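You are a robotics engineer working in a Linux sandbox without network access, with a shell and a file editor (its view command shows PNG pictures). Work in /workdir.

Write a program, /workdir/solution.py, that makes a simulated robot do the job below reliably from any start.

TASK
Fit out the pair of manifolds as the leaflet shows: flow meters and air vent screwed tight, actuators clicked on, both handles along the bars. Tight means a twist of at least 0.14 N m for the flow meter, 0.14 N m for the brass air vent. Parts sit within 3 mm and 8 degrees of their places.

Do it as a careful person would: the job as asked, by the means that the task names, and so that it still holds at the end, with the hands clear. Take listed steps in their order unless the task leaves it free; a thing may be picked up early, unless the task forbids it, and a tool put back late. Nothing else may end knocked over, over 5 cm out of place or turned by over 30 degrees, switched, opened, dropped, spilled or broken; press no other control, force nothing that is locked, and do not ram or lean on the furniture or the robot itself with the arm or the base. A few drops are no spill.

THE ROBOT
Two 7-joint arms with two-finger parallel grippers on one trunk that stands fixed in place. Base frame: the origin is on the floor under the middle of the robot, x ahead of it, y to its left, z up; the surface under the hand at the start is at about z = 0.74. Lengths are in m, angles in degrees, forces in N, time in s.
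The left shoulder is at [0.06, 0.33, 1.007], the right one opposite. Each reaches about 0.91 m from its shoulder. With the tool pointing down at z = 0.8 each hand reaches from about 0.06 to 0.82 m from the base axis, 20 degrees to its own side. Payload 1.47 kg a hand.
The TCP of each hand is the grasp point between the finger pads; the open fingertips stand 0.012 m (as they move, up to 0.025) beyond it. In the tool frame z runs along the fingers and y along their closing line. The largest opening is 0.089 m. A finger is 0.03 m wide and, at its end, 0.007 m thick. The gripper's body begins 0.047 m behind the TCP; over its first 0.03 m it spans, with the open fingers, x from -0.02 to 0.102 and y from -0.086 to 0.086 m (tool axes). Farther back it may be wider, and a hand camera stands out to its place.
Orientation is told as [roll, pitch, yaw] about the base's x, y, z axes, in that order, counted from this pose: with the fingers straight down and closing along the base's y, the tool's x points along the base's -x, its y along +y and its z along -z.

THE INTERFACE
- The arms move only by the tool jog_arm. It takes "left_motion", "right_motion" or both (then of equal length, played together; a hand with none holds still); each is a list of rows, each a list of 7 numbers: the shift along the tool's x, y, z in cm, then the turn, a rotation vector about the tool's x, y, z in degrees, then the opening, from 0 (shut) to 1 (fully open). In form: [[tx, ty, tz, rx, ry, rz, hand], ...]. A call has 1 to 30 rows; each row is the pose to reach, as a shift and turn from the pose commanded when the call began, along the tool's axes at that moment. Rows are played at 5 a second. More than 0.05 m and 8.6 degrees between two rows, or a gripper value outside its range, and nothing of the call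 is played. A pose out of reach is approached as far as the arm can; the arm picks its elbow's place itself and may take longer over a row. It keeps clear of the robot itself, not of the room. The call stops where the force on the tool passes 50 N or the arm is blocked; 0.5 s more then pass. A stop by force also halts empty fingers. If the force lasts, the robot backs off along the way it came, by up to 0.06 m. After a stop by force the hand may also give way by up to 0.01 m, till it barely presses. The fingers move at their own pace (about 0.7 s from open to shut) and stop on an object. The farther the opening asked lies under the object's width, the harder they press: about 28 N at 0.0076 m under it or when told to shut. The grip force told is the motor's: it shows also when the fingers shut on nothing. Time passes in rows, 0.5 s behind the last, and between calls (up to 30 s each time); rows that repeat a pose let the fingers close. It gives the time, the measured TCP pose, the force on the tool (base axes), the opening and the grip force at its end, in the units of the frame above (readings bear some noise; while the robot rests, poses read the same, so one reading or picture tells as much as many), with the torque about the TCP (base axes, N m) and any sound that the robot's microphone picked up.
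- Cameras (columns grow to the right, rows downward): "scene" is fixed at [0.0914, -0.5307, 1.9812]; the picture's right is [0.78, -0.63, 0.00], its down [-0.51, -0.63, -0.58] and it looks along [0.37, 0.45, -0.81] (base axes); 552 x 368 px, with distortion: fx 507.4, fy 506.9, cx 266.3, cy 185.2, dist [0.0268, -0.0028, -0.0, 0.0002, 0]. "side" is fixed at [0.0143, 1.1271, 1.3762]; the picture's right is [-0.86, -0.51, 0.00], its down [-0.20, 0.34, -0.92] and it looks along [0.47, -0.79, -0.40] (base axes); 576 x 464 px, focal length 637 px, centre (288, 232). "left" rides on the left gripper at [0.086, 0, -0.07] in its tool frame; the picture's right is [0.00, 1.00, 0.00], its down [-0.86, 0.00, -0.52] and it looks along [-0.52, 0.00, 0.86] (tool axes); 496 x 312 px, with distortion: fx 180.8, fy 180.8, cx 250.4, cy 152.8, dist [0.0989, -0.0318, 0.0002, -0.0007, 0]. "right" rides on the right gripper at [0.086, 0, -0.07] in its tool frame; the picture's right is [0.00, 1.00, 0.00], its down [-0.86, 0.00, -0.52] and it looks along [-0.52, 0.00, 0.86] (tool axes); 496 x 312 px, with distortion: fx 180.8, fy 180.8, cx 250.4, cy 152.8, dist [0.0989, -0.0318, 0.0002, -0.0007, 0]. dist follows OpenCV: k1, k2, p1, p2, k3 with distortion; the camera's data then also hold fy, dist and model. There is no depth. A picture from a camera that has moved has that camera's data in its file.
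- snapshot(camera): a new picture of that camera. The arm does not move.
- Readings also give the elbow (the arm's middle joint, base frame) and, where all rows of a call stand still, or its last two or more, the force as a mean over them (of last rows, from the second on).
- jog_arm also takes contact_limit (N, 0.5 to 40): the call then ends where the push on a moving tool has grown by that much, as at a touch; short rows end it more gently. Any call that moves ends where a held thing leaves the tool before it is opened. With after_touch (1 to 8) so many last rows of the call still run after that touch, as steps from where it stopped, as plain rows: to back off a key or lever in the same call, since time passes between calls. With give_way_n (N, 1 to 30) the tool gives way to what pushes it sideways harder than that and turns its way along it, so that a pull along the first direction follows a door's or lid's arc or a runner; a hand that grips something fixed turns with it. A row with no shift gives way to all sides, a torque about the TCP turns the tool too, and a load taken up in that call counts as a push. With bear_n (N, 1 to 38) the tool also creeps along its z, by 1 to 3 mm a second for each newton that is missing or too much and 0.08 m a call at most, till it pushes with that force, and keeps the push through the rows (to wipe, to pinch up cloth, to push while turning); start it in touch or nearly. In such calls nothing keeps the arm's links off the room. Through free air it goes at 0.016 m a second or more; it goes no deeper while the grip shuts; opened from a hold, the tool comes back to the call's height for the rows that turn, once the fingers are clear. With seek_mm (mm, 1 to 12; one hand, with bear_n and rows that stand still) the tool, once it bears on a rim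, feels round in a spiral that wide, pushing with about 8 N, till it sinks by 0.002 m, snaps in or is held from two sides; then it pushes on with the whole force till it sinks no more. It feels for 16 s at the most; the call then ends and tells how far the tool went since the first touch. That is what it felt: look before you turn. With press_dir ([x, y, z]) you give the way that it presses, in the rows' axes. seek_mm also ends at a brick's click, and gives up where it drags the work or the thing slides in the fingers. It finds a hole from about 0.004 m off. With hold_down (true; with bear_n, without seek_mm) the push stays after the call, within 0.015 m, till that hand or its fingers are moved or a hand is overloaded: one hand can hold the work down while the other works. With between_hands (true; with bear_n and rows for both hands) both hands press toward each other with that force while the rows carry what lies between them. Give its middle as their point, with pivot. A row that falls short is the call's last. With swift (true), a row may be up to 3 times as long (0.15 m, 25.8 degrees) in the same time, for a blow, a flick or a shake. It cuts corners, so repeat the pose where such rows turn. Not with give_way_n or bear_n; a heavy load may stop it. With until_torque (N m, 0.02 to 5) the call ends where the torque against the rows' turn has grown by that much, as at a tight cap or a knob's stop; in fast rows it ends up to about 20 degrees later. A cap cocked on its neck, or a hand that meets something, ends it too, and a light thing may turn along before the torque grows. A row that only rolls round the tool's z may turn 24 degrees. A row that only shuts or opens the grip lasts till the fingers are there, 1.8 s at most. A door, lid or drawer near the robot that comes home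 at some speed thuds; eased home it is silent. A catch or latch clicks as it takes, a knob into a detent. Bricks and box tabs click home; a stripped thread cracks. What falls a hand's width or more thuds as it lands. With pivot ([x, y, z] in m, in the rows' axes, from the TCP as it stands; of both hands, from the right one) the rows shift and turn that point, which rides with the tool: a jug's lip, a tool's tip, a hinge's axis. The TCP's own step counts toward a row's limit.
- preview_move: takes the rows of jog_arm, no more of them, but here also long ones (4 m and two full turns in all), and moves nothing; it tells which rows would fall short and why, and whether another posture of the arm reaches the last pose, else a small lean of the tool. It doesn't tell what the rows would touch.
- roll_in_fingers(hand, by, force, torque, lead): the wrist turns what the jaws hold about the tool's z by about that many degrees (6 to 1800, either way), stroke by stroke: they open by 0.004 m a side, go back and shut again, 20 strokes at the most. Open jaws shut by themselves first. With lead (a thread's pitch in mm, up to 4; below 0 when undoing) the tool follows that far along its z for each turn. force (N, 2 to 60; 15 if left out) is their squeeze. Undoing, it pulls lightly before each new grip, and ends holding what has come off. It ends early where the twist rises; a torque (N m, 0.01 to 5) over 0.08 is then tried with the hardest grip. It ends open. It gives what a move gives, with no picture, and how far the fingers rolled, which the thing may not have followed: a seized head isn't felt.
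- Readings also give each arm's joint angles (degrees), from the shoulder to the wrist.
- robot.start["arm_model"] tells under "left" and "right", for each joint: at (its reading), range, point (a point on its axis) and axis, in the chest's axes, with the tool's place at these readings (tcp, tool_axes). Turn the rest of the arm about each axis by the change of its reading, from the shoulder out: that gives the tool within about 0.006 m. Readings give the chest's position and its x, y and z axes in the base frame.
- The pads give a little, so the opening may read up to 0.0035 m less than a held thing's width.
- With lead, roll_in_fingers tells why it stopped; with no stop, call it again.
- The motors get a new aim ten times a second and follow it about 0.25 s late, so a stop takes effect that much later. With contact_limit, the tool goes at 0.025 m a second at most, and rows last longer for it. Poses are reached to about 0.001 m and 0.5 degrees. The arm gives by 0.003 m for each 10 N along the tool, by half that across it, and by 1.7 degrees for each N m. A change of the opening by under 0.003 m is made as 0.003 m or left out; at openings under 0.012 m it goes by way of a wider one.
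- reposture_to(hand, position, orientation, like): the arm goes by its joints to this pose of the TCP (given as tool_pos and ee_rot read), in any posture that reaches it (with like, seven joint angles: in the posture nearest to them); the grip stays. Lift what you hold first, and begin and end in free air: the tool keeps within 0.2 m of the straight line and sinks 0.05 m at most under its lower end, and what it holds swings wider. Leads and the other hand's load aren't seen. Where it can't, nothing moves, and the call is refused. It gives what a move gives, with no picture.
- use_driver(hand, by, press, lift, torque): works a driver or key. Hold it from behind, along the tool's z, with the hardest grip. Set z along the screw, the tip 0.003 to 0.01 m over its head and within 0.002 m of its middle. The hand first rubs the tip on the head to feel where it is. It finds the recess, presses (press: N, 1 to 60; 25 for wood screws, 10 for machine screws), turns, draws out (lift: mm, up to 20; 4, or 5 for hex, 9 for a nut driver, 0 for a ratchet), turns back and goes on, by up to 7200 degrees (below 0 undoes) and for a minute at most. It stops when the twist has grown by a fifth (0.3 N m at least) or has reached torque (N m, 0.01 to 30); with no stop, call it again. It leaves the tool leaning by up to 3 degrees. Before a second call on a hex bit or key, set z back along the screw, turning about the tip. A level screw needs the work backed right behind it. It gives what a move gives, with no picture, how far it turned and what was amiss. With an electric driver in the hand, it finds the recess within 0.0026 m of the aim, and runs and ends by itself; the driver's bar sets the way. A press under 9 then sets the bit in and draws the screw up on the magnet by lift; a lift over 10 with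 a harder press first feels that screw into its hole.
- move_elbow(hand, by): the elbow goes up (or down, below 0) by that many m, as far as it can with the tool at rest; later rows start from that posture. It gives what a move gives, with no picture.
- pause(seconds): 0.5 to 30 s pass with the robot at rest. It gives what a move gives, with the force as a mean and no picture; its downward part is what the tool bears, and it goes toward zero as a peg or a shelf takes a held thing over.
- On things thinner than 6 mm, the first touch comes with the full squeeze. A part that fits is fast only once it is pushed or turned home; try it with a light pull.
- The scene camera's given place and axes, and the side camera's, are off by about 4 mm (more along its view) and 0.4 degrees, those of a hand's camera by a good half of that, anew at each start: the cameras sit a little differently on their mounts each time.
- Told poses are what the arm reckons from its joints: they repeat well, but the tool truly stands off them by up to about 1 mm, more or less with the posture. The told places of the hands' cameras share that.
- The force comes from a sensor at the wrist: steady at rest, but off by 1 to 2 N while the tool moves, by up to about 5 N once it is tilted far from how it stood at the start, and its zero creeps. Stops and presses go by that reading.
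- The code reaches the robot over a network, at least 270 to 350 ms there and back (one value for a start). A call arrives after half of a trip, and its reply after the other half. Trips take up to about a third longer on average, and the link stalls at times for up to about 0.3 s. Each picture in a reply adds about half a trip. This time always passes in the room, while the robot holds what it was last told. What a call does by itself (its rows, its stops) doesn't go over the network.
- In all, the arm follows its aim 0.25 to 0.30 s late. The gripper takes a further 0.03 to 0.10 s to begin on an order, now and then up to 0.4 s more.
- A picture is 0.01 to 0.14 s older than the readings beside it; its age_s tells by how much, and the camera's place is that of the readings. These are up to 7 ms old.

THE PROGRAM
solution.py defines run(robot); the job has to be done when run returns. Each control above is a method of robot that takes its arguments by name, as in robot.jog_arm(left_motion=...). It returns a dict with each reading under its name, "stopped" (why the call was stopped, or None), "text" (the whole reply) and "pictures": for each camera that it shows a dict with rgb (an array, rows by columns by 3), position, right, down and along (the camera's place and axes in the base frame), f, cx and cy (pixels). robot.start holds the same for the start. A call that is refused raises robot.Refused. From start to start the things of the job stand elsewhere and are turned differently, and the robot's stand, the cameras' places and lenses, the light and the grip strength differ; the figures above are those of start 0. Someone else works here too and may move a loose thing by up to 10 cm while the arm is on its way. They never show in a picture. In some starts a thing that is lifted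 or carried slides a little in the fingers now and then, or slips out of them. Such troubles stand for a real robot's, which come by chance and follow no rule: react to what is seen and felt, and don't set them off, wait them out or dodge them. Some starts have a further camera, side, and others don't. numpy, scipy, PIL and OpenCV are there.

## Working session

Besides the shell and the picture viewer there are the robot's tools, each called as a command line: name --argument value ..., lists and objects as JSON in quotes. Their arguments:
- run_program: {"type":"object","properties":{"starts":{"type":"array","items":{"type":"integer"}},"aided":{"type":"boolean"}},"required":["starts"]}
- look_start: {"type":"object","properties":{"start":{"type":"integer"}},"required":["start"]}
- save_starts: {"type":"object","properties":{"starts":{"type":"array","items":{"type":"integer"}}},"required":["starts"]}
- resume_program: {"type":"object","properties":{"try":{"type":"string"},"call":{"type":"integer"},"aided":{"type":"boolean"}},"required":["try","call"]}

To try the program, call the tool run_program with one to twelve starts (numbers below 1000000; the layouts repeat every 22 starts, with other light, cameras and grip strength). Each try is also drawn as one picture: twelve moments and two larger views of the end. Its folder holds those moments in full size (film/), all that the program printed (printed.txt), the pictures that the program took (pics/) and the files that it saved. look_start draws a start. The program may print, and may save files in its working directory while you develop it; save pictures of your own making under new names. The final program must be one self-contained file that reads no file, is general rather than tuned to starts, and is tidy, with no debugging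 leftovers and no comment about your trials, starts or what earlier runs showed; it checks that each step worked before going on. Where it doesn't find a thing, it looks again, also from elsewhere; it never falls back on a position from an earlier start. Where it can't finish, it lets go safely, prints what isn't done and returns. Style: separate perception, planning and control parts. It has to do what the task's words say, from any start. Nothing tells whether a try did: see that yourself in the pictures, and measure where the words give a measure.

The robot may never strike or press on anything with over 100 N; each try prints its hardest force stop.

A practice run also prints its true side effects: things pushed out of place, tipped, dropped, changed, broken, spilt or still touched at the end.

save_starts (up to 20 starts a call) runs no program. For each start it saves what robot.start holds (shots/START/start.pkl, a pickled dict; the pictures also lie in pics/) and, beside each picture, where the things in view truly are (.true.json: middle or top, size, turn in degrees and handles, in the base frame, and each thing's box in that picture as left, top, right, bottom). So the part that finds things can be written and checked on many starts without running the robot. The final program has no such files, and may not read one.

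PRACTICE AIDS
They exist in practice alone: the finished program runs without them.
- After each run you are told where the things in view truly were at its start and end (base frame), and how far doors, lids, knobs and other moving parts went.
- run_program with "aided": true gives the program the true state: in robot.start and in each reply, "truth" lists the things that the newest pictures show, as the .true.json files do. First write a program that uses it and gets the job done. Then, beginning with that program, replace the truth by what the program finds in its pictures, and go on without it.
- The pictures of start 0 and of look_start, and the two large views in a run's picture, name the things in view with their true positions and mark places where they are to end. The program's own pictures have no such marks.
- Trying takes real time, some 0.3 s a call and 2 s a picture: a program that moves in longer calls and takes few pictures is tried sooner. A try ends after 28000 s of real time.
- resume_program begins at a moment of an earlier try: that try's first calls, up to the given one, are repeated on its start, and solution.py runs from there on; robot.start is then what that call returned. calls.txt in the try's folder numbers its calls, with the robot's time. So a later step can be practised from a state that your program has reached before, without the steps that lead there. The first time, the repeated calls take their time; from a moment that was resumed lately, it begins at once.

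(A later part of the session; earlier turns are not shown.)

```bash
cd /workdir && cat dev/src/35_scene.py dev/src/38_closeups.py
```

```text
@dataclass(eq=False)
class Part:
    """A part and its pose. range is how near the camera was that last measured it."""
    kind: Kind
    pose: Pose
    range: float = np.inf
    seen: int = 0

    @property
    def body(self):
        return Body(self.kind.solids, self.pose)

    @property
    def middle(self):
        return self.pose.apply(self.kind.mark)

    @property
    def rest(self):
        return min(self.kind.rests, key=lambda rest: abs(rest.tilt - self.pose.tilt))

    @property
    def ground(self):
        return self.rest.ground(self.pose)


class Scene:
    """All that is known of where things are."""

    def __init__(self, manifold):
        self.manifold, self.rack = manifold, None
        self.loose, self.fitted, self.fallen = [], [], set()
        self.looks = 0

    def furniture(self):
        bodies = [Body(MANIFOLD, self.manifold), Body(LEAFLET_STAND, self.manifold)]
        return bodies + ([Body(RACK, self.rack)] if self.rack else [])

    def bodies(self, *without):
        return self.furniture() + [part.body for part in self.fitted + self.loose if part not in without]

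    def missing(self, kind):
        return kind.count - sum(part.kind is kind for part in self.fitted + self.loose)

    def supports(self):
        """The level tops that a part can rest on besides the table."""
        board, shelf = Body(MANIFOLD[:1], self.manifold), Body(LEAFLET_STAND[:1], self.manifold)
        return [board, shelf] + ([Body(RACK, self.rack)] if self.rack else [])

    def levels(self, place):
        """The heights at which a thing can rest at a place."""
        levels = [TABLE_Z]
        for support in self.supports():
            low, high = support.corners()[:, 2].min(), support.corners()[:, 2].max()
            if support.distance(np.array([place[0], place[1], high])) < MM:
                levels = levels * int(low > TABLE_Z + 0.02) + [high]
        return levels

    def update(self, view):
        """Check the loose parts against a view, drop those that are gone and add those that are new."""
        self.looks += 1
        if self.rack is None:
            self.rack = spot_rack(view, self.furniture())
        sketch = Sketch(view, self.furniture() + [part.body for part in self.fitted])
        for part in sorted(self.loose, key=lambda part: np.linalg.norm(part.middle - view.eye)):
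            if self.follow(part, sketch):
                sketch.add(part.body)
            else:
                self.loose.remove(part)
        for colour in ("blue", "red", "dark", "brass") * 2:
            for pixel in sketch.blobs(colour):
                self.discover(sketch, colour, pixel)

    def follow(self, part, sketch):
        """Measure a known part anew where the view allows it. False if the view shows that it is gone."""
        reach = np.linalg.norm(part.middle - sketch.eye)
        match = sketch.judge(part.kind, part.pose)
        if reach > SIGHT or match.shown < 0.6:
            return True
        slid = sketch.judge(part.kind, sketch.slide(part.kind, part.pose, 8 * MM))
        if np.linalg.norm(slid.pose.at - part.pose.at) > 3 * MM and slid.novelty > match.novelty + 0.15:
            match, part.range = slid, np.inf
        if match.agreement < 0.4 or match.novelty < 0.05:
            return False
        part.seen = self.looks
        if reach < 1.15 * part.range and match.shown > 0.8:
            _, rival = self.explain(sketch, part.kind.colour, sketch.view.project(part.middle))
            if rival.gain > 1.25 * match.gain and rival.novelty > match.novelty and rival.shown > 0.7:
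                return False
            self.measure(part, match.pose, sketch.view)
        return True

    def measure(self, part, pose, view):
        """Refine the place and the turn of a resting part. Returns the share of its outline that fits."""
        slack = (4, 4, 0.1, 0.1, 0.1, 8 if part.kind.period == 180 or pose.tilt > 10 else 0.1)
        frame = Pose(pose.apply(part.kind.mark))
        part.pose, share = refine([view], Body(part.kind.solids, pose), frame, slack, self.bodies(part))
        part.range = np.linalg.norm(part.middle - view.eye)
        if part.kind.period == 360 and pose.tilt < 60:
            part.pose = read_dial(view, part)
        return share

    def explain(self, sketch, colour, pixel):
        """The kind of standing part, and its match, that best explains a colour at a pixel."""
        options = [(kind, match) for kind in KINDS if kind.colour == colour for match in self.standing(sketch, kind, pixel)]
        return max(options, key=lambda option: option[1].gain, default=(None, Match(ORIGIN)))

    def discover(self, sketch, colour, pixel):
        """Add the standing part that makes a patch of colour, if one does."""
        kind, match = self.explain(sketch, colour, pixel)
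        if match.shown < 0.7 or match.agreement < 0.45 or match.novelty < 0.12 or match.spill > 0.25:
            return
        part = Part(kind, match.pose, seen=self.looks)
        if self.measure(part, match.pose, sketch.view) < 0.45:
            return
        if self.missing(kind) <= 0:
            unseen = [other for other in self.loose if other.kind is kind and other.seen < self.looks]
            if not unseen:
                return
            self.loose.remove(min(unseen, key=lambda other: np.linalg.norm(other.pose.at - part.pose.at)))
        self.loose.append(part)
        sketch.add(part.body)

    def standing(self, sketch, kind, pixel):
        """The ways in which a part may stand on the table or in the rack so as to show at a pixel."""
        options = [(TABLE_Z, 0.0)] + [(TABLE_Z + RACK_TOP * MM, RACK_HOLE * MM)] * kind.racked
        for level, sunk in options:
            middle = sketch.on_level(pixel, level - sunk + kind.mark[2])
            if np.linalg.norm(middle - sketch.eye) > SIGHT:
                continue
            for yaw in range(0, 180, 15) if kind.period == 180 else (0,):
                pose = Pose.upright(middle[0], middle[1], level - sunk, self.manifold.yaw + yaw)
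                pose = sketch.slide(kind, sketch.slide(kind, pose, 20 * MM), 5 * MM)
                if np.isclose(self.levels(pose.at), level, atol=2 * MM).any():
                    yield sketch.judge(kind, pose)


def read_dial(view, part):
    """A thermometer's pose, turned about its axis so that x points to the top of its dial."""
    angles = np.arange(0, 360, 3)
    spokes = np.array([turn("z", angle)[:, 0] for angle in angles])[:, None] * np.arange(3, 10)[:, None] * MM
    shades = sample(view.image, view.project(part.pose.apply(spokes + [0, 0, 27.6 * MM]))).mean(1)
    other = 0 if part.kind.colour == "blue" else 2
    darkness = -cv2.GaussianBlur(np.tile(shades[:, [1, other]].mean(1), 3)[None], (0, 0), 1.5)[0, len(angles):-len(angles)]
    return part.pose @ Pose.upright(0, 0, 0, angles[darkness.argmax()] - NEEDLE)



def sight_resting(view, part, others):
    """The pose of a part that rests between the fingers."""
    slack = (2, 2, 0.1, 0.3, 0.3, 0.01 if part.rest.round else 4)
    pose, share = refine([view], part.body, Pose(part.middle), slack, others, (4, 3, 2, 1.5))
    return pose if share > 0.4 else part.pose


def sight_slot(view, scene, slot, *carried):
    """The manifold's pose as the outlines round one slot show it."""
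    near = [s for s in MANIFOLD if np.linalg.norm(s.pose.at[:2] - slot.place.at[:2]) < 75 * MM and s.edges]
    hiding = [Body([s for s in MANIFOLD if s not in near], scene.manifold), *scene.bodies()[1:], *carried]
    frame = scene.manifold @ slot.place
    pose, share = refine([view], Body(near, scene.manifold), frame, (1, 1, 0.1, 0.01, 0.01, 0.1), hiding)
    return pose if share > 0.3 else scene.manifold


def is_there(view, part, others):
    """False if a view shows that a part is not at its pose."""
    match = Sketch(view, others).judge(part.kind, part.pose)
    return match.shown < 0.3 or match.agreement > 0.3
```

```bash
cd /workdir && cat dev/src/40_reach.py dev/src/45_plan.py
```

```text
# ======================================================================
# Planning
# ======================================================================

ROW_SHIFT, ROW_TURN = 40 * MM, 8.3
STRETCH = (0.25, 0.638)
TWIST_RANGE, TWIST_BIAS = 169, 19
HOME_JOINTS = [0, -20, 0, 125, 0, 75, 0]


def attitude(heading, lean):
    """Tool axes with the camera on the side of the heading and the fingers leaning that way."""
    return turn("z", heading) @ turn("y", -lean) @ np.diag([1.0, -1.0, -1.0])


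def swing_and_heading(axes):
    """Split tool axes into the rotation vector that tilts an upright tool and that tool's heading."""
    x, y, z = axes[:, 2]
    out = np.hypot(x, y)
    swing = np.array([y, -x, 0]) / max(out, 1e-9) * np.degrees(np.arctan2(out, -z))
    return swing, bearing(turn_about(-swing) @ axes[:, 0])


def slant(tool):
    """How far the fingers lean from straight down."""
    return 180 - tool.tilt


def arc(start, axis, first, last):
    """Poses, a row apart, between two angles clockwise of a pose about the vertical through a point."""
    count = max(1, int(np.ceil(abs(last - first) / ROW_TURN)))
    return [start.spun(turn("z", -angle), axis) for angle in np.linspace(first, last, count + 1)[1:]]


class Reach:
    """Where one arm can put its tool, and in what posture. side is 1 for the left arm and -1 for the right one."""

    def __init__(self, model, chest):
        self.told, self.limits = np.array(model["at"]), np.array(model["range"])
        self.points, self.axes = chest.apply(model["point"]), np.array(model["axis"]) @ chest.axes.T
        self.told_tool = chest @ Pose(np.array(model["tcp"]), squared(model["tool_axes"]))
        self.shoulder, self.side = self.points[0], np.sign(self.points[0, 1])
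        self.home = Pose(np.array([0.42, 0.42 * self.side, 1.03]), attitude(0, 0))

    def chain(self, joints):
        """The tool's pose, a point on each joint's axis and those axes."""
        turns = Rotation.from_rotvec(self.axes * (joints - self.told)[:, None], degrees=True).as_matrix()
        moved, points, axes = ORIGIN, [], []
        for point, axis, rotation in zip(self.points, self.axes, turns):
            points.append(moved.apply(point))
            axes.append(moved.axes @ axis)
            moved = moved @ Pose(point - rotation @ point, rotation)
        return moved @ self.told_tool, np.array(points), np.array(axes)

    def follow(self, joints, poses):
        """The joint angles at each of some poses, which the arm reaches by the least change of its joints."""
        for pose in poses:
            tool, points, axes = self.chain(joints)
            slopes = np.vstack([np.cross(axes, tool.at - points).T, axes.T])
            miss = np.r_[pose.at - tool.at, cv2.Rodrigues(pose.axes @ tool.axes.T)[0][:, 0]]
            joints = joints + np.degrees(slopes.T @ np.linalg.solve(slopes @ slopes.T + 1e-5 * np.eye(6), miss))
            yield joints

    def postures(self, joints, *corners):
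        """The joint angles all along a glide through some poses."""
        poses = [self.chain(joints)[0]]
        for corner in corners:
            poses += [*self.glide(poses[-1], corner, 25 * MM), corner]
        return list(self.follow(joints, poses))

    @cached_property
    def home_joints(self):
        return self.postures(np.array(HOME_JOINTS, float), self.home)[-1]

    def sound(self, joints):
        """Whether a posture has the elbow bent, the wrist unflipped and room in the joints that bend."""
        room = np.minimum(joints - self.limits[:, 0], self.limits[:, 1] - joints)
        return joints[3] > 38 and abs(joints[4]) < 100 and room[1::2].min() > 4

    def forearm(self, joints):
        """The forearm's frame at the wrist: z along the axis that the wrist bends about, x toward the elbow."""
        _, points, axes = self.chain(joints)
        back = axes[4] * np.sign(axes[4] @ (points[3] - points[5]))
        return Pose(points[5], np.c_[back, np.cross(axes[5], back), axes[5]])

    def azimuth(self, point):
        return bearing(point - self.shoulder)

    def twist(self, point, heading):
        """How far the wrist is wound. It goes farther toward the other arm, where the elbow swings out to help."""
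        return wrap(heading - self.azimuth(point) + self.side * TWIST_BIAS) - self.side * TWIST_BIAS

    def stretch(self, tool):
        """The distance from the shoulder to the wrist."""
        pointing = tool.axes[:, 2]
        flange = tool.at - 0.247 * pointing - self.shoulder
        across = flange - (flange @ pointing) * pointing
        return np.linalg.norm(flange - 0.076 * across / np.linalg.norm(across))

    def strain(self, tool, slack=0.0):
        """A cost that grows toward the limits of the joints and is infinite beyond them."""
        stretch = self.stretch(tool) - slack
        if not STRETCH[0] < stretch < STRETCH[1]:
            return np.inf
        swing, heading = swing_and_heading(tool.axes)
        twist = self.twist(tool.at, heading)
        if abs(twist + self.side * TWIST_BIAS) > TWIST_RANGE - np.linalg.norm(swing) / 2 + slack / MM:
            return np.inf
        return (twist / 150) ** 2 + 2 * ramp(stretch, 0.59, STRETCH[1]) ** 2

    def inward(self, tool, distance):
        """A pose drawn level toward the shoulder."""
        return tool.moved(-distance * turn("z", self.azimuth(tool.at))[:, 0])

    def within(self, tool):
        """A pose, drawn in as far as it takes to reach it."""
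        return self.inward(tool, 1.2 * max(0.0, self.stretch(tool) - STRETCH[1] + 10 * MM))

    def glide(self, start, goal, step=ROW_SHIFT):
        """Poses in a straight line, a row apart, along which the wrist does not wind up."""
        ends = []
        for tool in (start, goal):
            swing, heading = swing_and_heading(tool.axes)
            ends.append(np.r_[tool.at, swing, self.azimuth(tool.at) + self.twist(tool.at, heading)])
        change = ends[1] - ends[0]
        count = max(np.linalg.norm(change[:3]) / step, (np.linalg.norm(change[3:6]) + abs(change[6])) / ROW_TURN, 1)
        return [Pose(values[:3], turn_about(values[3:6]) @ attitude(values[6], 0))
                for values in np.linspace(*ends, int(np.ceil(count)) + 1)[1:]]


@lru_cache(maxsize=32)
def hand_cloud(opening):
    """Points that cover the hand, in the tool frame."""
    return np.vstack([Body([solid], ORIGIN).surface(6 * MM if solid.colour == "dark" else 9 * MM)
                      for solid in (*finger_solids(opening), PALM, *WRIST)])


FOREARM_CLOUD = Body(FOREARM, ORIGIN).surface(12 * MM)


class Room:
    """The distance to the nearest body, kept on a grid for quick tests of clearance."""
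    STEP, FAR = 4 * MM, 24 * MM
    LOW, HIGH = np.array([0.28, -0.72, TABLE_Z]), np.array([1.08, 0.82, 1.18])

    def __init__(self, bodies, base=None):
        shape = ((self.HIGH - self.LOW) / self.STEP).astype(int)
        self.grid = base.grid.copy() if base else np.full(shape, self.FAR, np.float32)
        for piece in (piece for body in bodies for piece in body.pieces()):
            corners = piece.corners()
            low, high = (np.clip((limit - self.LOW) / self.STEP + 1, 0, shape).astype(int)
                         for limit in (corners.min(0) - self.FAR, corners.max(0) + self.FAR))
            window = tuple(slice(a, b) for a, b in zip(low, high))
            nodes = np.moveaxis(np.mgrid[window], 0, -1) * self.STEP + self.LOW
            self.grid[window] = np.minimum(self.grid[window], piece.distance(nodes))

    def clearance(self, cloud, tool, floor=TABLE_Z + 1.5 * MM):
        """The least gap between the bodies and a cloud at a pose; nil if it reaches below the floor."""
        points = tool.apply(cloud)
        if points[:, 2].min() < floor:
            return 0.0
        return map_coordinates(self.grid, ((points - self.LOW) / self.STEP).T, order=1, mode="nearest").min()


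PLAY = 9 * MM
TIGHT, ROOMY, TRAVEL_GAP, FOREARM_GAP = 2 * MM, 10 * MM, 15 * MM, 10 * MM
OVER_PARTS = TABLE_Z + 0.09
HOVER, BERTH_HEIGHT = 25 * MM, 0.09
LOW_WRIST, STEEP = 25, 42
TURN_STEP, FINE_STEP = 15, 5
FIRST_TURN = 45
AWKWARD = 7.0
BERTHS = np.array(list(product(np.arange(0.46, 0.67, 0.05), np.arange(-0.53, 0.58, 0.055), [TABLE_Z])))


class Mishap(Exception):
    """A step cannot be done, or did not go as planned."""


@dataclass(frozen=True)
class Grip:
    """A way to take a resting part.

    lean and spin are the tool's lean and heading in the ground frame, rise is
    how far up the band the pads begin and shift how far ahead they stand.
    """
    rest: Rest
    lean: float
    shift: float
    rise: float
    spin: float

    @cached_property
    def tool(self):
        """The tool's pose in the ground frame."""
        axes, lean, way = attitude(self.spin, self.lean), np.radians(abs(self.lean)), np.copysign(1, self.lean)
        inset = (np.interp(abs(self.lean), (0, 25), (15.5, 8)) * np.cos(lean) - 7 * np.sin(lean)) * MM
        corner = turn("z", self.spin) @ [self.shift - way * inset, 0, self.rest.band[0] + self.rise]
        return Pose(corner - axes @ [-way * 15.5 * MM, 0, tip_reach(self.rest.width)], axes)

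    @property
    def cost(self):
        lean = abs(self.lean) / 20 + max(0, self.lean - STEEP) / 10 + (self.lean < 0) / 2
        return lean + (self.rise + abs(self.shift)) / (8 * MM)


@lru_cache(maxsize=None)
def grips(rest, step=TURN_STEP):
    """The grips for a rest, with headings so many degrees apart."""
    backward = (-25, -20, -10, 0) if rest.tilt else (-10, -7.5, -5, -2.5, 0)
    stances = [*product(range(0, 66, min(step, 10))[1:], [0]), *product(backward, (0, 4 * MM, 8 * MM))]
    rises = [rise for rise in np.array([2.5, 7, 13, 20]) * MM if rise < max(np.ptp(rest.band) - 7 * MM, 3 * MM)]
    spins = range(0, 360, step if rest.round else 180)
    return [Grip(rest, *stance, *more) for stance in stances for more in product(rises, spins)]


@dataclass(frozen=True)
class Fetch:
    """Which hand takes which part and how, and for what slot; for none if it is only to be put down elsewhere.

    The last back metres of the hand's way run along the fingers.
    """
    hand: str
    part: Part
    grip: Grip
    back: float
    slot: Slot

    @property
    def tool(self):
        return self.part.ground @ self.grip.tool

    @property
    def opening(self):
        return self.grip.rest.width + PLAY

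    def load(self, tool):
        """The part as the jaws hold it once they have shut at a pose, squared it and brought it to their middle."""
        held = tool.inverse() @ self.part.pose
        middle = (tool.inverse() @ self.part.ground).apply(UP * np.mean(self.grip.rest.band))
        if self.part.kind.span and not self.grip.rest.tilt:
            square = np.cross(held.axes[:, 1], [0, np.sign(held.axes[1, 1]), 0])
        else:
            square = np.cross(held.axes[:, 2], [0, -held.axes[1, 2], 0])
        held = held.spun(turn_about(np.degrees(square)), middle).moved([0, -middle[1], 0])
        return Load(self.part.kind, held, self.grip.rest.width)

    def way(self):
        """The tool's poses from the grip to where the fingertips are over all loose parts."""
        drawn = self.tool.moved(-self.back * self.tool.axes[:, 2])
        lowest = drawn.apply(hand_cloud(self.grip.rest.width))[:, 2].min()
        level = max(OVER_PARTS, self.part.body.corners()[:, 2].max() + 15 * MM) + 3 * MM
        return [self.tool, *[drawn] * bool(self.back), drawn.raised(level - lowest)]


@dataclass(frozen=True)
class Load:
    """A part between the jaws, with its pose in the tool frame."""
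    kind: Kind
    pose: Pose
    width: float

    @property
    def points(self):
        return self.pose.apply(self.kind.points)

    def key(self):
        """What tells this hold from others."""
        return tuple(np.r_[self.pose.at * 10, self.pose.axes[:, 2], self.pose.axes[:, 0] * bool(self.kind.period)].round(2))


def cheapest(options, *costs):
    """The option with the least sum of the costs, and that sum. Later costs are reckoned only where they matter."""
    best, least = None, np.inf
    for total, option in sorted(((costs[0](option), option) for option in options), key=lambda pair: pair[0]):
        for cost in costs[1:]:
            if total < least:
                total += cost(option)
        if total < least:
            best, least = option, total
    return best, least


def crowding(room, opening, way):
    """A cost that grows as a hand passes closer to things on a way that only shifts it; infinite if too close."""
    gap = ROOMY
    for start, end in zip(way, way[1:]):
        for shift in np.linspace(0, end.at - start.at, 2 + int(np.linalg.norm(end.at - start.at) / (14 * MM))):
            gap = min(gap, room.clearance(hand_cloud(opening), start.moved(shift)))
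            if gap < TIGHT:
                return np.inf
    return 5 * ((ROOMY - gap) / (ROOMY - TIGHT)) ** 2


def forearm_gap(reach, room, joints):
    return room.clearance(FOREARM_CLOUD, reach.forearm(joints), TABLE_Z + FOREARM_GAP)


def cramping(reach, room, way):
    """A cost that grows as the forearm comes closer to things on a way down, and as the wrist comes near flipping."""
    if slant(way[0]) < LOW_WRIST and reach.stretch(way[0]) < 0.62:
        return 0.0
    over = reach.postures(reach.home_joints, reach.within(way[-1].raised(0.06)), way[-1])
    down = reach.postures(over[-1], *way[-2::-1])
    gap = min(forearm_gap(reach, room, joints) for joints in down)
    if gap < FOREARM_GAP or not all(map(reach.sound, over + down)):
        return np.inf
    return 2 * ramp(gap, Room.FAR, FOREARM_GAP) + max(ramp(joints[5], 30, 0) * (joints[4] / 35) ** 2 for joints in down)


class Planner:
    """Chooses hands, grips and ways that the arms can reach and that keep clear of the scene.

    failures are the tool poses of grips that have come to nothing.
    """

    def __init__(self, scene, reaches):
        self.scene, self.reaches, self.failures = scene, reaches, []
        self.fixed = Room(scene.furniture()[:2])

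    def room(self, *without):
        return Room(self.scene.bodies(*without)[2:], self.fixed)

    def column(self, hand, room, opening, tool, height):
        """The cost of bringing a hand straight down to a pose from a height above it."""
        way, reach = [tool, tool.raised(height)], self.reaches[hand]
        return cheapest([way], lambda _: max(map(reach.strain, way)), partial(crowding, room, opening),
                        partial(cramping, reach, room))[1]

    def seating(self, hand, load, slot, room):
        """The best turn of a held part in its slot, and its cost."""
        rest, lean = (self.scene.manifold @ slot.place).raised(slot.rest), load.pose.inverse().tilt

        @lru_cache(maxsize=None)
        def cost(angle):
            tool = rest @ Pose.upright(0, 0, 0, angle) @ load.pose.inverse()
            return self.column(hand, room, load.width + PLAY, tool, slot.top - slot.rest + HOVER)

        first_turn = range(0, FIRST_TURN + 1, TURN_STEP) if slot.fastening == "thread" else (0,)
        return cheapest(range(0, 360, int(load.kind.period) or TURN_STEP) if lean > 104 else [],
                        lambda angle: (180 - lean) / 20, lambda angle: max(cost((angle - back) % 360) for back in first_turn))

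    def berthing(self, hand, load, room):
        """The tool's pose at which to put a held part down on a free spot, as upright as can be, and its cost."""
        reach, ring = self.reaches[hand], np.vstack([circle(radius, 10 * MM, 15 * MM) for radius in (0.02, 0.045)])
        free = [spot for spot in BERTHS if spot[1] * reach.side > -0.1 and room.clearance(ring, Pose(spot)) > 0.02]
        free = sorted(free, key=lambda spot: np.linalg.norm(spot[:2] - reach.shoulder[:2] - [0.56, 0]))[:12]
        options = []
        for lean in range(-25, 71, 5):
            tool = Pose(np.zeros(3), attitude(0, lean))
            foot, tips = (tool.apply(points)[:, 2].min() for points in (load.points, hand_cloud(load.width)))
            tilt, height = (tool @ load.pose).tilt, -min(foot, tips - 2 * MM)
            for rest in (rest for rest in load.kind.rests if rest.settles[0] <= tilt <= rest.settles[1]):
                cost = rest.tilt / 10 + (abs(lean) + 2 * abs(tilt - rest.tilt)) / 20 + (foot + height) / (4 * MM)
                options += [(cost + abs(aside) / 90 + order / 20,
                             Pose(spot + UP * height, attitude(reach.azimuth(spot) + aside, lean)))
                            for order, spot in enumerate(free) for aside in (0, 25, -25, 90, -90)
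                            if abs(aside) == 90 or lean > 30 or not rest.tilt]
        best, cost = cheapest(options, lambda option: option[0],
                              lambda option: self.column(hand, room, load.width + PLAY, option[1], BERTH_HEIGHT))
        return best and best[1], cost

    def best_fetch(self, parts, slot, ignored=()):
        """The best way to take one of some parts, to go straight into a slot or else to be put down."""
        rooms, known = lru_cache(maxsize=None)(lambda part: self.room(part, *ignored)), {}

        def delivery(fetch):
            load = fetch.load(fetch.tool)
            key = (fetch.hand, *load.key())
            if key not in known and slot:
                known[key] = self.seating(fetch.hand, load, slot, rooms(slot.base and slot.base.part))[1]
            elif key not in known:
                known[key] = self.berthing(fetch.hand, load, rooms(None))[1]
            return known[key]

        def repetition(fetch):
            changes = (tool.inverse() @ fetch.tool for tool in self.failures)
            return 2.0 * sum(np.linalg.norm(change.at) < 10 * MM and np.trace(change.axes) > 2.9 for change in changes)

        for step in (TURN_STEP, FINE_STEP):
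            options = [Fetch(hand, part, grip, back, slot) for hand, part in product(self.reaches, parts)
                       if np.linalg.norm(part.pose.at - self.reaches[hand].shoulder) < 0.93
                       for grip in grips(part.rest, step)
                       for back in ((0, 45 * MM) if grip.lean > 0 and (part.rest.tilt or not part.kind.racked) else (0,))]
            best, cost = cheapest(
                options,
                lambda f: f.grip.cost + bool(f.back) / 2 + (f.part.pose.at[1] * self.reaches[f.hand].side < -0.1),
                lambda f: self.reaches[f.hand].strain(f.tool),
                repetition,
                delivery,
                lambda f: self.reaches[f.hand].strain(f.way()[-1]) / 10,
                lambda f: crowding(rooms(f.part), f.opening, f.way()),
                lambda f: cramping(self.reaches[f.hand], rooms(f.part), f.way()))
            if cost < AWKWARD:
                break
        return best

    def fetch(self, slot, parts):
        """What to take next for a slot: one of some parts, or else a loose part that is in the way of them."""
        for goal in (slot, None):
            if fetch := self.best_fetch(parts, goal):
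                return fetch
        for goal in (slot, None):
            if fetch := self.best_fetch(parts, goal, self.scene.loose):
                others = [part for part in self.scene.loose if part is not fetch.part]
                if clearing := self.best_fetch([part for part in others if self.blocks(Room([part.body]), fetch)], None):
                    return clearing
        raise Mishap(f"there is no way to take the {slot.kind.name}")

    def blocks(self, room, fetch):
        way = fetch.way()
        return np.isinf(crowding(room, fetch.opening, way) + cramping(self.reaches[fetch.hand], room, way))

    def allows(self, fetch, planned):
        """Whether a fetch still holds good now that its part, planned at some pose, has been measured anew."""
        change = planned.inverse() @ fetch.part.pose
        return (np.linalg.norm(change.at) < 12 * MM and np.linalg.norm(turn_vector(change.axes)) < 12
                and self.reaches[fetch.hand].strain(fetch.tool, 3 * MM) < np.inf
                and not self.blocks(self.room(fetch.part), fetch))

    def stance(self, slot, busy):
        """The hand, the tool's pose and the clockwise sweep with which to screw a part in."""
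        room, rest = self.room(slot.part), (self.scene.manifold @ slot.place).raised(slot.rest)

        @lru_cache(maxsize=None)
        def cost(hand, grip):
            return self.column(hand, room, slot.kind.width + PLAY, rest @ grip.tool, 0.06)

        def sweep_cost(option):
            hand, grip, sweep = option
            return max(cost(hand, replace(grip, spin=(grip.spin - back) % 360)) for back in range(0, sweep + 1, TURN_STEP))

        options = product(self.reaches, grips(slot.kind.rests[0]), (45, 60, 75, 90, 105))
        best, _ = cheapest(options, lambda o: (o[0] != busy) + o[1].cost + 400 / o[2], sweep_cost)
        if best is None:
            raise Mishap(f"there is no room to turn the {slot.name}")
        return best[0], rest @ best[1].tool, best[2]

    def pressing(self, part, busy):
        """The hand and the tool's pose with which the shut fingertips rest on a part's top."""
        room = self.room(part)
        top = np.array([*part.pose.at[:2], part.body.corners()[:, 2].max()])

        def tool(heading, lean):
            axes = attitude(heading, lean)
            return Pose(top - axes @ [-15.5 * MM * (lean > 0), 0, tip_reach(0)], axes)

        best, _ = cheapest(product(self.reaches, range(0, 360, TURN_STEP), (0, 10, 20, 30)),
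                           lambda o: (o[0] != busy) + o[2] / 8,
                           lambda o: self.column(o[0], room, 0.0, tool(*o[1:]), HOVER))
        if best is None:
            raise Mishap(f"there is no room to press on the {part.kind.name}")
        return best[0], tool(*best[1:])

    def viewpoint(self, hand, target, aside, lean, distance):
        """A free pose from which a hand's camera sees a target, with its heading turned aside from the arm's."""
        reach, room = self.reaches[hand], self.room()
        axes = attitude(reach.azimuth(target) + aside, lean)
        tool = reach.within(Pose(target - axes @ CAMERA.apply([0, 0, distance]), axes))
        for back in np.arange(0, 0.3, 0.02):
            pose = reach.inward(tool, back).raised(back / 3)
            if reach.strain(pose) < np.inf and room.clearance(hand_cloud(OPEN), pose, OVER_PARTS) > TRAVEL_GAP + 4 * MM:
                return pose
        raise Mishap("there is no room to look from")

    def route(self, hand, joints, start, goal, cloud):
        """Corners of a free way between two poses: straight up, across and straight down.

        A way that keeps the posture sound goes before one that does not.
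        """
        reach, room, unsound = self.reaches[hand], self.room(), []

        def free(a, b, gap, floor):
            return all(reach.strain(pose, 4 * MM) < np.inf and room.clearance(cloud, pose, floor) > gap
                       for pose in reach.glide(a, b, 15 * MM))

        for level, detour in product(np.arange(0.85, 1.12, 0.03), (0.0, 0.08, 0.16)):
            out, over = (reach.within(end.raised(level - end.at[2])) if end.at[2] < level - MM else end
                         for end in (start, goal))
            middle = reach.glide(out, over, 5 * MM)
            across = [out, *[reach.within(reach.inward(middle[len(middle) // 2], detour))] * bool(detour), over]
            if not (all(free(a, b, TRAVEL_GAP, OVER_PARTS) for a, b in zip([out, *across], across))
                    and all(free(end, above, 0.5 * MM, TABLE_Z) for end, above in ((start, out), (goal, over)))):
                continue
            corners = [corner for corner in across if corner is not start and corner is not goal] + [goal]
            postures = reach.postures(joints, *corners)
            if min(forearm_gap(reach, room, posture) for posture in postures) > FOREARM_GAP / 2:
                if all(map(reach.sound, postures)):
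                    return corners
                unsound.append(corners)
        if not unsound:
            raise Mishap("there is no free way")
        return unsound[0]
```

```bash
cd /workdir && cat dev/src/50_arm.py dev/src/60_job.py
```

```text
# ======================================================================
# Control
# ======================================================================

TOUCH, BUMP, HARDEST_PUSH = 3.0, 7.0, 45.0
PUSH_GIVE, SIDE_GIVE = 0.55 * MM, 0.25 * MM
SEATED, MOST_SLIDE = 1.5 * MM, 7 * MM
RUN_DOWN, SNUG = 0.13, 0.21
MOST_TURN = 2200


class Dropped(Mishap):
    """A part has left the fingers at a place."""

    def __init__(self, kind, place):
        super().__init__(f"the {kind.name} slipped out of the fingers")
        self.kind, self.place = kind, place


class Link:
    """The robot's controls, its newest readings and the count of the snaps that it has heard."""

    def __init__(self, robot):
        self.robot, self.readings, self.snaps = robot, dict(robot.start), 0

    def call(self, control, **arguments):
        try:
            reply = getattr(self.robot, control)(**arguments)
        except self.robot.Refused as refusal:
            raise Mishap(f"{control} was refused: {refusal}") from refusal
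        self.readings.update(reply)
        self.snaps += any(line.startswith("heard") and "snap" in line for line in reply["text"].splitlines())
        return reply


class Arm:
    """One arm with its gripper and its camera.

    aim and width are the pose and the opening last asked of it, and load is what it holds.
    """

    def __init__(self, link, hand):
        self.link, self.hand = link, hand
        chest = Pose(np.array(link.readings["chest position"]), squared(link.readings["chest axes"]))
        self.reach = Reach(link.readings["arm_model"][hand], chest)
        self.calibration = Calibration()
        self.aim, self.width, self.load = self.tool, OPEN, None

    def reading(self, name):
        return np.array(self.link.readings[f"{self.hand}_{name}"], float)

    @property
    def tool(self):
        axes = Rotation.from_euler("xyz", self.reading("ee_rot"), degrees=True).as_matrix() @ TOOL_DOWN
        return Pose(self.reading("tool_pos"), axes)

    @property
    def joints(self):
        return self.reading("joint angles")

    @property
    def opening(self):
        return float(self.reading("opening"))

    @property
    def force(self):
        return self.reading("ft_force")

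    def twist(self, axis):
        """The torque against a clockwise turn about the vertical through a point."""
        return (self.reading("wrist_torque") + np.cross(self.tool.at - axis, self.force))[2]

    def holds(self, width):
        return -3 * MM < self.opening - width < 4.5 * MM

    def look(self):
        picture = self.link.call("snapshot", camera=self.hand)["pictures"][self.hand]
        return View(picture, self.opening, self.calibration)

    def go_home(self):
        self.link.call("reposture_to", hand=self.hand, position=self.reach.home.at.tolist(), orientation=[0, 0, 180],
                       like=HOME_JOINTS)
        self.aim = self.tool

    def play(self, poses, widths=None, **options):
        """Go through poses and openings in one call. Returns why it stopped early, if it did."""
        widths = widths or [self.width] * len(poses)
        start, steps = self.aim, [self.aim.inverse() @ pose for pose in poses]
        rows = [np.r_[step.at * 100, turn_vector(step.axes), min(width / OPEN, 1)].tolist()
                for step, width in zip(steps, widths)]
        stopped = self.link.call("jog_arm", **{f"{self.hand}_motion": rows}, **options)["stopped"]
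        self.aim, self.width = self.tool if stopped else poses[-1], widths[-1]
        if stopped and "row's line" in stopped:
            line = poses[-1].at - start.at
            self.aim = Pose(start.at + line * ((self.tool.at - start.at) @ line) / (line @ line + 1e-12), poses[-1].axes)
        if self.load and (abs(self.opening - self.load.width) > 5 * MM or "left the tool" in (stopped or "")):
            self.check_load()
        return stopped

    def check_load(self):
        """Let the fingers settle on what is left of a hold that has changed, and report it."""
        load, self.load = self.load, None
        self.play([self.aim] * 4)
        if self.opening < 3 * MM:
            raise Dropped(load.kind, self.tool.apply(load.pose.at))
        self.load = replace(load, width=self.opening)
        raise Mishap(f"the {load.kind.name} has shifted in the fingers")

    def glide(self, goal, step, **options):
        """Go straight to a pose. Returns why it stopped early, if it did."""
        poses = self.reach.glide(self.aim, goal, step)
        for first in range(0, len(poses), 25):
            if stopped := self.play(poses[first:first + 25], **options):
                return stopped
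        return None

    def arrived(self):
        """Whether the tool is at its aim. The aim is drawn toward the tool, all the way if it is far off."""
        shift, rotation = self.tool.at - self.aim.at, turn_vector(self.tool.axes @ self.aim.axes.T)
        near = np.linalg.norm(shift) < 2.2 * MM and np.linalg.norm(rotation) < 1.5
        share = 0.25 if near else 1.0
        self.aim = Pose(self.aim.at + share * shift, turn_about(share * rotation) @ self.aim.axes)
        return near

    def move(self, goal, step=ROW_SHIFT):
        """Go to a pose through free air; if that fails, go back."""
        start, idle = self.aim, self.force
        for _ in range(3):
            stopped = self.glide(goal, step)
            if not stopped and self.arrived():
                return
            if stopped or np.linalg.norm(self.force - idle) > BUMP:
                break
        self.glide(start, step / 2)
        self.arrived()
        raise Mishap(f"the {self.hand} arm {stopped or 'does not reach its goal'}")

    def rise_to(self, pose):
        """Go straight up to the height of a pose."""
        if pose.at[2] > self.aim.at[2]:
            self.move(self.aim.raised(pose.at[2] - self.aim.at[2]), 12 * MM)

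    def feel(self, goal, limit=TOUCH, step=1.25 * MM):
        """Go slowly toward a pose. True if a touch ended the move."""
        if np.linalg.norm(turn_vector(goal.axes @ self.aim.axes.T)) > 0.5:
            self.play([Pose(self.aim.at, goal.axes)])
        return bool(self.glide(goal, step, contact_limit=limit))

    def approach(self, goal):
        """Go slowly to a pose among things, none of which may be in the way."""
        if self.feel(goal, BUMP, 6 * MM):
            raise Mishap(f"the {self.hand} hand met something on its way")
        if not self.arrived():
            self.move(goal)

    def set_fingers(self, width):
        if self.play([self.aim], [width]):
            self.play([self.aim], [width])

    def release(self):
        self.load = None
        self.set_fingers(self.opening + PLAY)

    def seek(self, force):
        """Feel round in a spiral for the way down. True if the load sank or is held from two sides."""
        down = (self.aim.axes.T @ -UP).tolist()
        return "two sides" in (self.play([self.aim] * 2, bear_n=force, seek_mm=3.5, press_dir=down) or "")

    def sink(self, slot, place):
        """Lower the load to its place in a slot. True if it went in.

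        A load that has slid in the fingers seems to stop too high; it is in
        if it is then held from two sides and sinks no further.
        """
        def excess():
            return self.tool.apply(self.load.pose.at)[2] - place.at[2] - slot.rest

        seated, snaps = place.raised(slot.rest) @ self.load.pose.inverse(), self.link.snaps
        self.move(seated.raised(slot.top - slot.rest + MOST_SLIDE + 3 * MM))
        if not self.feel(seated.raised(-5 * MM)):
            return False
        for _ in range(3):
            before = excess()
            if before < SEATED or self.link.snaps > snaps:
                return True
            if not self.seek(slot.push) and self.link.snaps == snaps:
                self.play([self.aim.raised(8 * MM)])
                self.aim = self.tool
                return False
            if before < MOST_SLIDE and before - excess() < MM:
                return True
        return excess() < MOST_SLIDE

    def press(self):
        """Push down ever harder, giving way to the sides, until something snaps; then come back."""
        start, idle, snaps = self.aim, self.force, self.link.snaps
        for _ in range(20):
            margin = HARDEST_PUSH - np.linalg.norm(self.force)
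            shift = [*(self.force - idle)[:2] * SIDE_GIVE, -min(4 * MM, margin * PUSH_GIVE)]
            if self.link.snaps > snaps or margin < 1 or self.play([self.aim.moved(shift)]):
                break
        self.play(self.reach.glide(self.aim, start, 8 * MM))

    def regrip(self, start, axis, width):
        """Let go, swing back about the vertical through a point to a pose, and take hold. Returns the idle twist."""
        back = [self.aim, *arc(start, axis, -turn_vector(self.aim.axes @ start.axes.T)[2], 0), start]
        if self.play(back, [width + PLAY] * len(back)):
            raise Mishap(f"the {self.hand} hand met something as it swung back")
        idle = self.twist(axis)
        self.set_fingers(0)
        if not self.holds(width):
            raise Mishap("the part is not between the fingers")
        return idle

    def snug(self, start, axis, sweep, idle):
        """Turn by small steps. True once the twist shows that the thread is tight."""
        angle, twists = 0, [0.0]
        while angle < sweep:
            step = min(3 if twists[-1] > SNUG / 3 else 7, sweep - angle)
            self.play(arc(start, axis, angle, angle + step))
            angle += step
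            twists.append(self.twist(axis) - idle)
            if min(twists[-2:]) > SNUG or twists[-1] > SNUG + 0.1:
                return True
        return min(twists[-8:]) > SNUG - 0.04

    def screw(self, start, axis, sweep, kind):
        """Turn a part clockwise, stroke by stroke, until it is tight."""
        for _ in range(MOST_TURN // sweep):
            self.regrip(start, axis, kind.width)
            if self.play(arc(start, axis, 0, sweep), until_torque=RUN_DOWN):
                if self.snug(start, axis, sweep, self.regrip(start, axis, kind.width)):
                    return
        raise Mishap(f"the {kind.name} does not come tight")


# ======================================================================
# The job
# ======================================================================

ATTEMPTS = 6
WOUND = 70
FIRST_LOOKS = ((0.56, 0.10, 15), (0.52, -0.05, 30), (0.52, 0.22, 0))
TABLE_SPOTS = ((0.72, -0.32), (0.55, -0.30), (0.75, 0.30), (0.76, 0.50), (0.55, 0.50), (0.52, 0.25))
MORE_SPOTS = ((0.88, -0.36), (0.88, 0.38), (0.45, 0.0), (0.42, -0.45), (0.70, -0.50), (0.42, 0.62), (0.70, 0.65),
              (0.70, 0.08), (0.70, -0.10))


class Job:
    """Works through the leaflet's steps, with one arm at a time."""

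    def __init__(self, robot):
        self.link = Link(robot)
        self.arms = {hand: Arm(self.link, hand) for hand in ("right", "left")}
        self.slots = leaflet()
        self.scene = self.planner = self.busy = None

    # Getting about

    def use(self, hand, afresh=False):
        """An empty arm in a plain posture, with the other one out of its way."""
        arm = self.arms[hand]
        if afresh or self.busy != hand or slant(arm.aim) > STEEP or np.abs(arm.joints[[2, 4]]).max() > WOUND:
            self.park()
        self.busy = hand
        return arm

    def park(self):
        if self.busy:
            arm = self.arms[self.busy]
            self.travel(arm, arm.reach.home)
            arm.go_home()
            self.busy = None

    def travel(self, arm, goal, width=None):
        """Bring a hand over everything to a pose. The fingers narrow before the way and widen after it."""
        width = arm.width if width is None else width
        arm.width = min(arm.width, width)
        cloud = np.vstack([hand_cloud(arm.load.width), arm.load.points]) if arm.load else hand_cloud(arm.width)
        for corner in self.planner.route(arm.hand, arm.joints, arm.aim, goal, cloud):
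            arm.move(corner)
        if width > arm.width:
            arm.set_fingers(width)

    # Looking

    def find_manifold(self):
        """Find the manifold, and learn from it how each camera sits on its hand."""
        for arm in self.arms.values():
            arm.go_home()
        arm = self.use("right")
        for x, y, heading in FIRST_LOOKS:
            arm.move(Pose(np.array([x, -y, 1.04]), attitude(heading, 25)))
            views = [arm.look()]
            arm.calibration.table = table_colour(views)
            pose, score = spot_manifold(views[0])
            if score > 0.3:
                break
        else:
            raise Mishap("the manifold is not to be seen")
        self.scene = Scene(pose)
        self.planner = Planner(self.scene, {hand: arm.reach for hand, arm in self.arms.items()})
        for hand, arm in self.arms.items():
            side = arm.reach.side
            for aside, lean, distance in ((0, 25, 0.30), (-70, 0, 0.22), (0, 15, 0.21), (90, 0, 0.22))[hand == "right":]:
                target = self.scene.manifold.apply([0, side * 0.05, 0.09])
                self.travel(self.use(hand), self.planner.viewpoint(hand, target, side * aside, lean, distance))
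                views.append(arm.look())
                if arm.calibration.table is None:
                    arm.calibration.table = table_colour(views[-1:])
            self.scene.manifold, share = calibrate(views, self.scene.manifold)
            if share < 0.3:
                raise Mishap("the manifold's outlines do not fit")
            self.planner = Planner(self.scene, self.planner.reaches)
            self.survey(spot for spot in TABLE_SPOTS if spot[1] * side > 0)

    def survey(self, spots, aside=0, enough=lambda: False):
        """Look at spots of the table from above, one after the other, until enough has been found."""
        for x, y in spots:
            if enough():
                return
            arm = self.use("left" if y > 0 else "right")
            lean = np.interp(x, (0.7, 0.9), (28, STEEP - 1))
            try:
                self.travel(arm, self.planner.viewpoint(arm.hand, np.array([x, y, TABLE_Z]), aside, lean, 0.31), OPEN)
            except Mishap as mishap:
                print(f"A look is left out: {mishap}")
            self.scene.update(arm.look())

    def search(self, kind, place, asides):
        """Look for one more part of a kind, standing or fallen: at a place first, and then farther off."""
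        missing, place = self.scene.missing(kind), tuple(place[:2])
        self.scene.fallen.add(kind)
        spots = sorted(TABLE_SPOTS + MORE_SPOTS,
                       key=lambda spot: (spot[1] * place[1] < 0, np.linalg.norm(np.subtract(spot, place))))
        for aside in asides:
            self.survey([place, *spots], aside, lambda: self.scene.missing(kind) < missing)

    def find(self, kind):
        """The loose parts of a kind. If none is known, look for them."""
        def known():
            return [part for part in self.scene.loose if part.kind is kind]

        if not known():
            self.search(kind, self.arms[self.busy or "right"].tool.at, (0, 40, -40))
        if not known():
            raise Mishap(f"no {kind.name} is to be seen")
        return known()

    # Taking a part

    def face(self, slot):
        """Bring a hand over what is to be taken next for a slot, and make sure that the way to it is free."""
        for _ in range(ATTEMPTS):
            fetch = self.planner.fetch(slot, self.find(slot.kind))
            arm, planned, above = self.arms[fetch.hand], fetch.part.pose, fetch.way()[-1]
            if self.busy != fetch.hand or np.linalg.norm(above.at - arm.aim.at) > 20 * MM:
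                self.use(fetch.hand, fetch.grip.lean > STEEP)
            self.travel(arm, above, fetch.opening)
            self.scene.update(arm.look())
            if fetch.part in self.scene.loose and self.planner.allows(fetch, planned):
                return arm, fetch
        raise Mishap(f"the {slot.kind.name} is not where it seems to be")

    def take(self, arm, fetch):
        """Pick up a part from above it."""
        part, way = fetch.part, fetch.way()
        try:
            arm.move(way[-1])
            for pose in way[-2::-1]:
                arm.approach(pose)
            part.pose = sight_resting(arm.look(), part, self.scene.bodies(part))
            arm.move(fetch.tool)
            arm.set_fingers(0)
            if not arm.holds(fetch.grip.rest.width):
                raise Mishap(f"the fingers missed the {part.kind.name}")
        except Mishap:
            self.planner.failures.append(fetch.tool)
            arm.set_fingers(fetch.opening)
            self.withdraw(arm, way[1:])
            raise
        self.scene.loose.remove(part)
        arm.load = replace(fetch.load(arm.tool), width=arm.opening)
        try:
            self.withdraw(arm, fetch.way()[1:])
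        except Dropped:
            self.withdraw(arm, way[1:])
            raise

    def withdraw(self, arm, way):
        """Leave a place among things by those poses of a way that lie above the hand."""
        for pose in way:
            if pose.at[2] > arm.aim.at[2] + MM:
                arm.move(pose, 12 * MM)

    def set_down(self, arm):
        """Put what an arm holds on a free spot of the table, and see how it comes to rest."""
        load = arm.load
        tool, _ = self.planner.berthing(arm.hand, load, self.planner.room())
        if tool is None:
            raise Mishap(f"there is no room to put the {load.kind.name} down")
        self.travel(arm, tool.raised(BERTH_HEIGHT))
        try:
            if not arm.feel(tool.raised(15 * MM), BUMP, 6 * MM):
                arm.feel(tool.raised(-8 * MM))
            arm.release()
        finally:
            arm.rise_to(tool.raised(BERTH_HEIGHT))
        self.search(load.kind, tool.at, (0,))

    # Putting it in its place

    def seat(self, arm, slot):
        """Put the part that an arm holds into its slot and let go of it."""
        load, snaps = arm.load, self.link.snaps
        angle, _ = self.planner.seating(arm.hand, load, slot, self.planner.room(slot.base and slot.base.part))
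        if angle is None:
            raise Mishap(f"there is no room to fit the {slot.name}")
        turned = slot.place @ Pose.upright(0, 0, 0, angle)
        hover = (self.scene.manifold @ turned).raised(slot.top + HOVER) @ load.pose.inverse()
        self.travel(arm, hover)
        try:
            place = self.insert(arm, slot, turned, hover)
            if slot.fastening == "thread":
                arm.play(arc(arm.aim.raised(-MM), place.at, 0, FIRST_TURN))
            arm.release()
        finally:
            arm.rise_to(hover)
        part = Part(slot.kind, (self.scene.manifold @ slot.place).raised(slot.rest))
        if not is_there(arm.look(), part, self.scene.bodies()):
            raise Dropped(slot.kind, place.at)
        self.scene.fitted.append(part)
        slot.part, slot.done = part, not slot.fastening or (slot.fastening == "click" and self.link.snaps > snaps)

    def insert(self, arm, slot, turned, hover):
        """Sight a slot and lower the held part into it. Returns the part's place there."""
        for _ in range(2):
            arm.move(hover, 12 * MM)
            view = arm.look()
            place = sight_slot(view, self.scene, slot, Body(slot.kind.solids, view.tool @ arm.load.pose)) @ turned
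            if arm.sink(slot, place):
                return place
            arm.rise_to(hover)
        raise Mishap(f"the {slot.name} does not go in")

    def screw(self, slot):
        hand, tool, sweep = self.planner.stance(slot, self.busy)
        arm, width = self.use(hand), slot.kind.width + PLAY
        self.travel(arm, tool.raised(0.045), width)
        axis = (sight_slot(arm.look(), self.scene, slot) @ slot.place).at
        tool = tool.moved(axis - (self.scene.manifold @ slot.place).at)
        arm.move(tool.raised(0.045))
        try:
            arm.approach(tool)
            arm.screw(tool, axis, sweep, slot.kind)
        finally:
            arm.set_fingers(width)
            arm.rise_to(tool.raised(0.06))

    def click(self, slot):
        hand, tool = self.planner.pressing(slot.part, self.busy)
        arm, snaps = self.use(hand), self.link.snaps
        self.travel(arm, tool.raised(HOVER), 0.0)
        arm.move(tool.raised(8 * MM))
        if arm.feel(tool.raised(-5 * MM)):
            arm.press()
        arm.rise_to(tool.raised(HOVER))
        if self.link.snaps == snaps:
            raise Mishap(f"the {slot.name} did not click")

    def fill(self, slot):
        """Fetch, seat and fasten one part, going on from where an earlier attempt ended."""
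        if slot.part is None:
            arm, fetch = self.face(slot)
            self.take(arm, fetch)
            if fetch.slot is None:
                return
            self.seat(arm, slot)
        if not slot.done:
            {"thread": self.screw, "click": self.click}[slot.fastening](slot)
        slot.part.pose, slot.done = self.scene.manifold @ slot.place, True

    def attempt(self, step, *arguments):
        """Try a step. If it goes wrong, say so, and look for what has fallen."""
        try:
            step(*arguments)
        except Mishap as mishap:
            print(f"Trouble: {mishap}")
            if isinstance(mishap, Dropped):
                self.attempt(self.search, mishap.kind, mishap.place, (0,))

    def empty_hands(self):
        """Put down what a hand still holds. True if both are empty."""
        for arm in self.arms.values():
            for _ in range(3):
                if arm.load:
                    self.attempt(self.set_down, arm)
        return not any(arm.load for arm in self.arms.values())

    def work(self):
        self.find_manifold()
        for slot in self.slots:
            for _ in range(ATTEMPTS):
                if slot.done or (slot.base and not slot.base.done):
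                    break
                self.attempt(self.fill, slot)
                if not self.empty_hands():
                    raise Mishap("a part cannot be put down")


def run(robot):
    job = Job(robot)
    try:
        job.work()
        job.park()
    except Mishap as mishap:
        print(f"Stopped: {mishap}")
    undone = [slot.name for slot in job.slots if not slot.done]
    print("Not done: " + ", ".join(undone) if undone else "All parts are fitted.")
```

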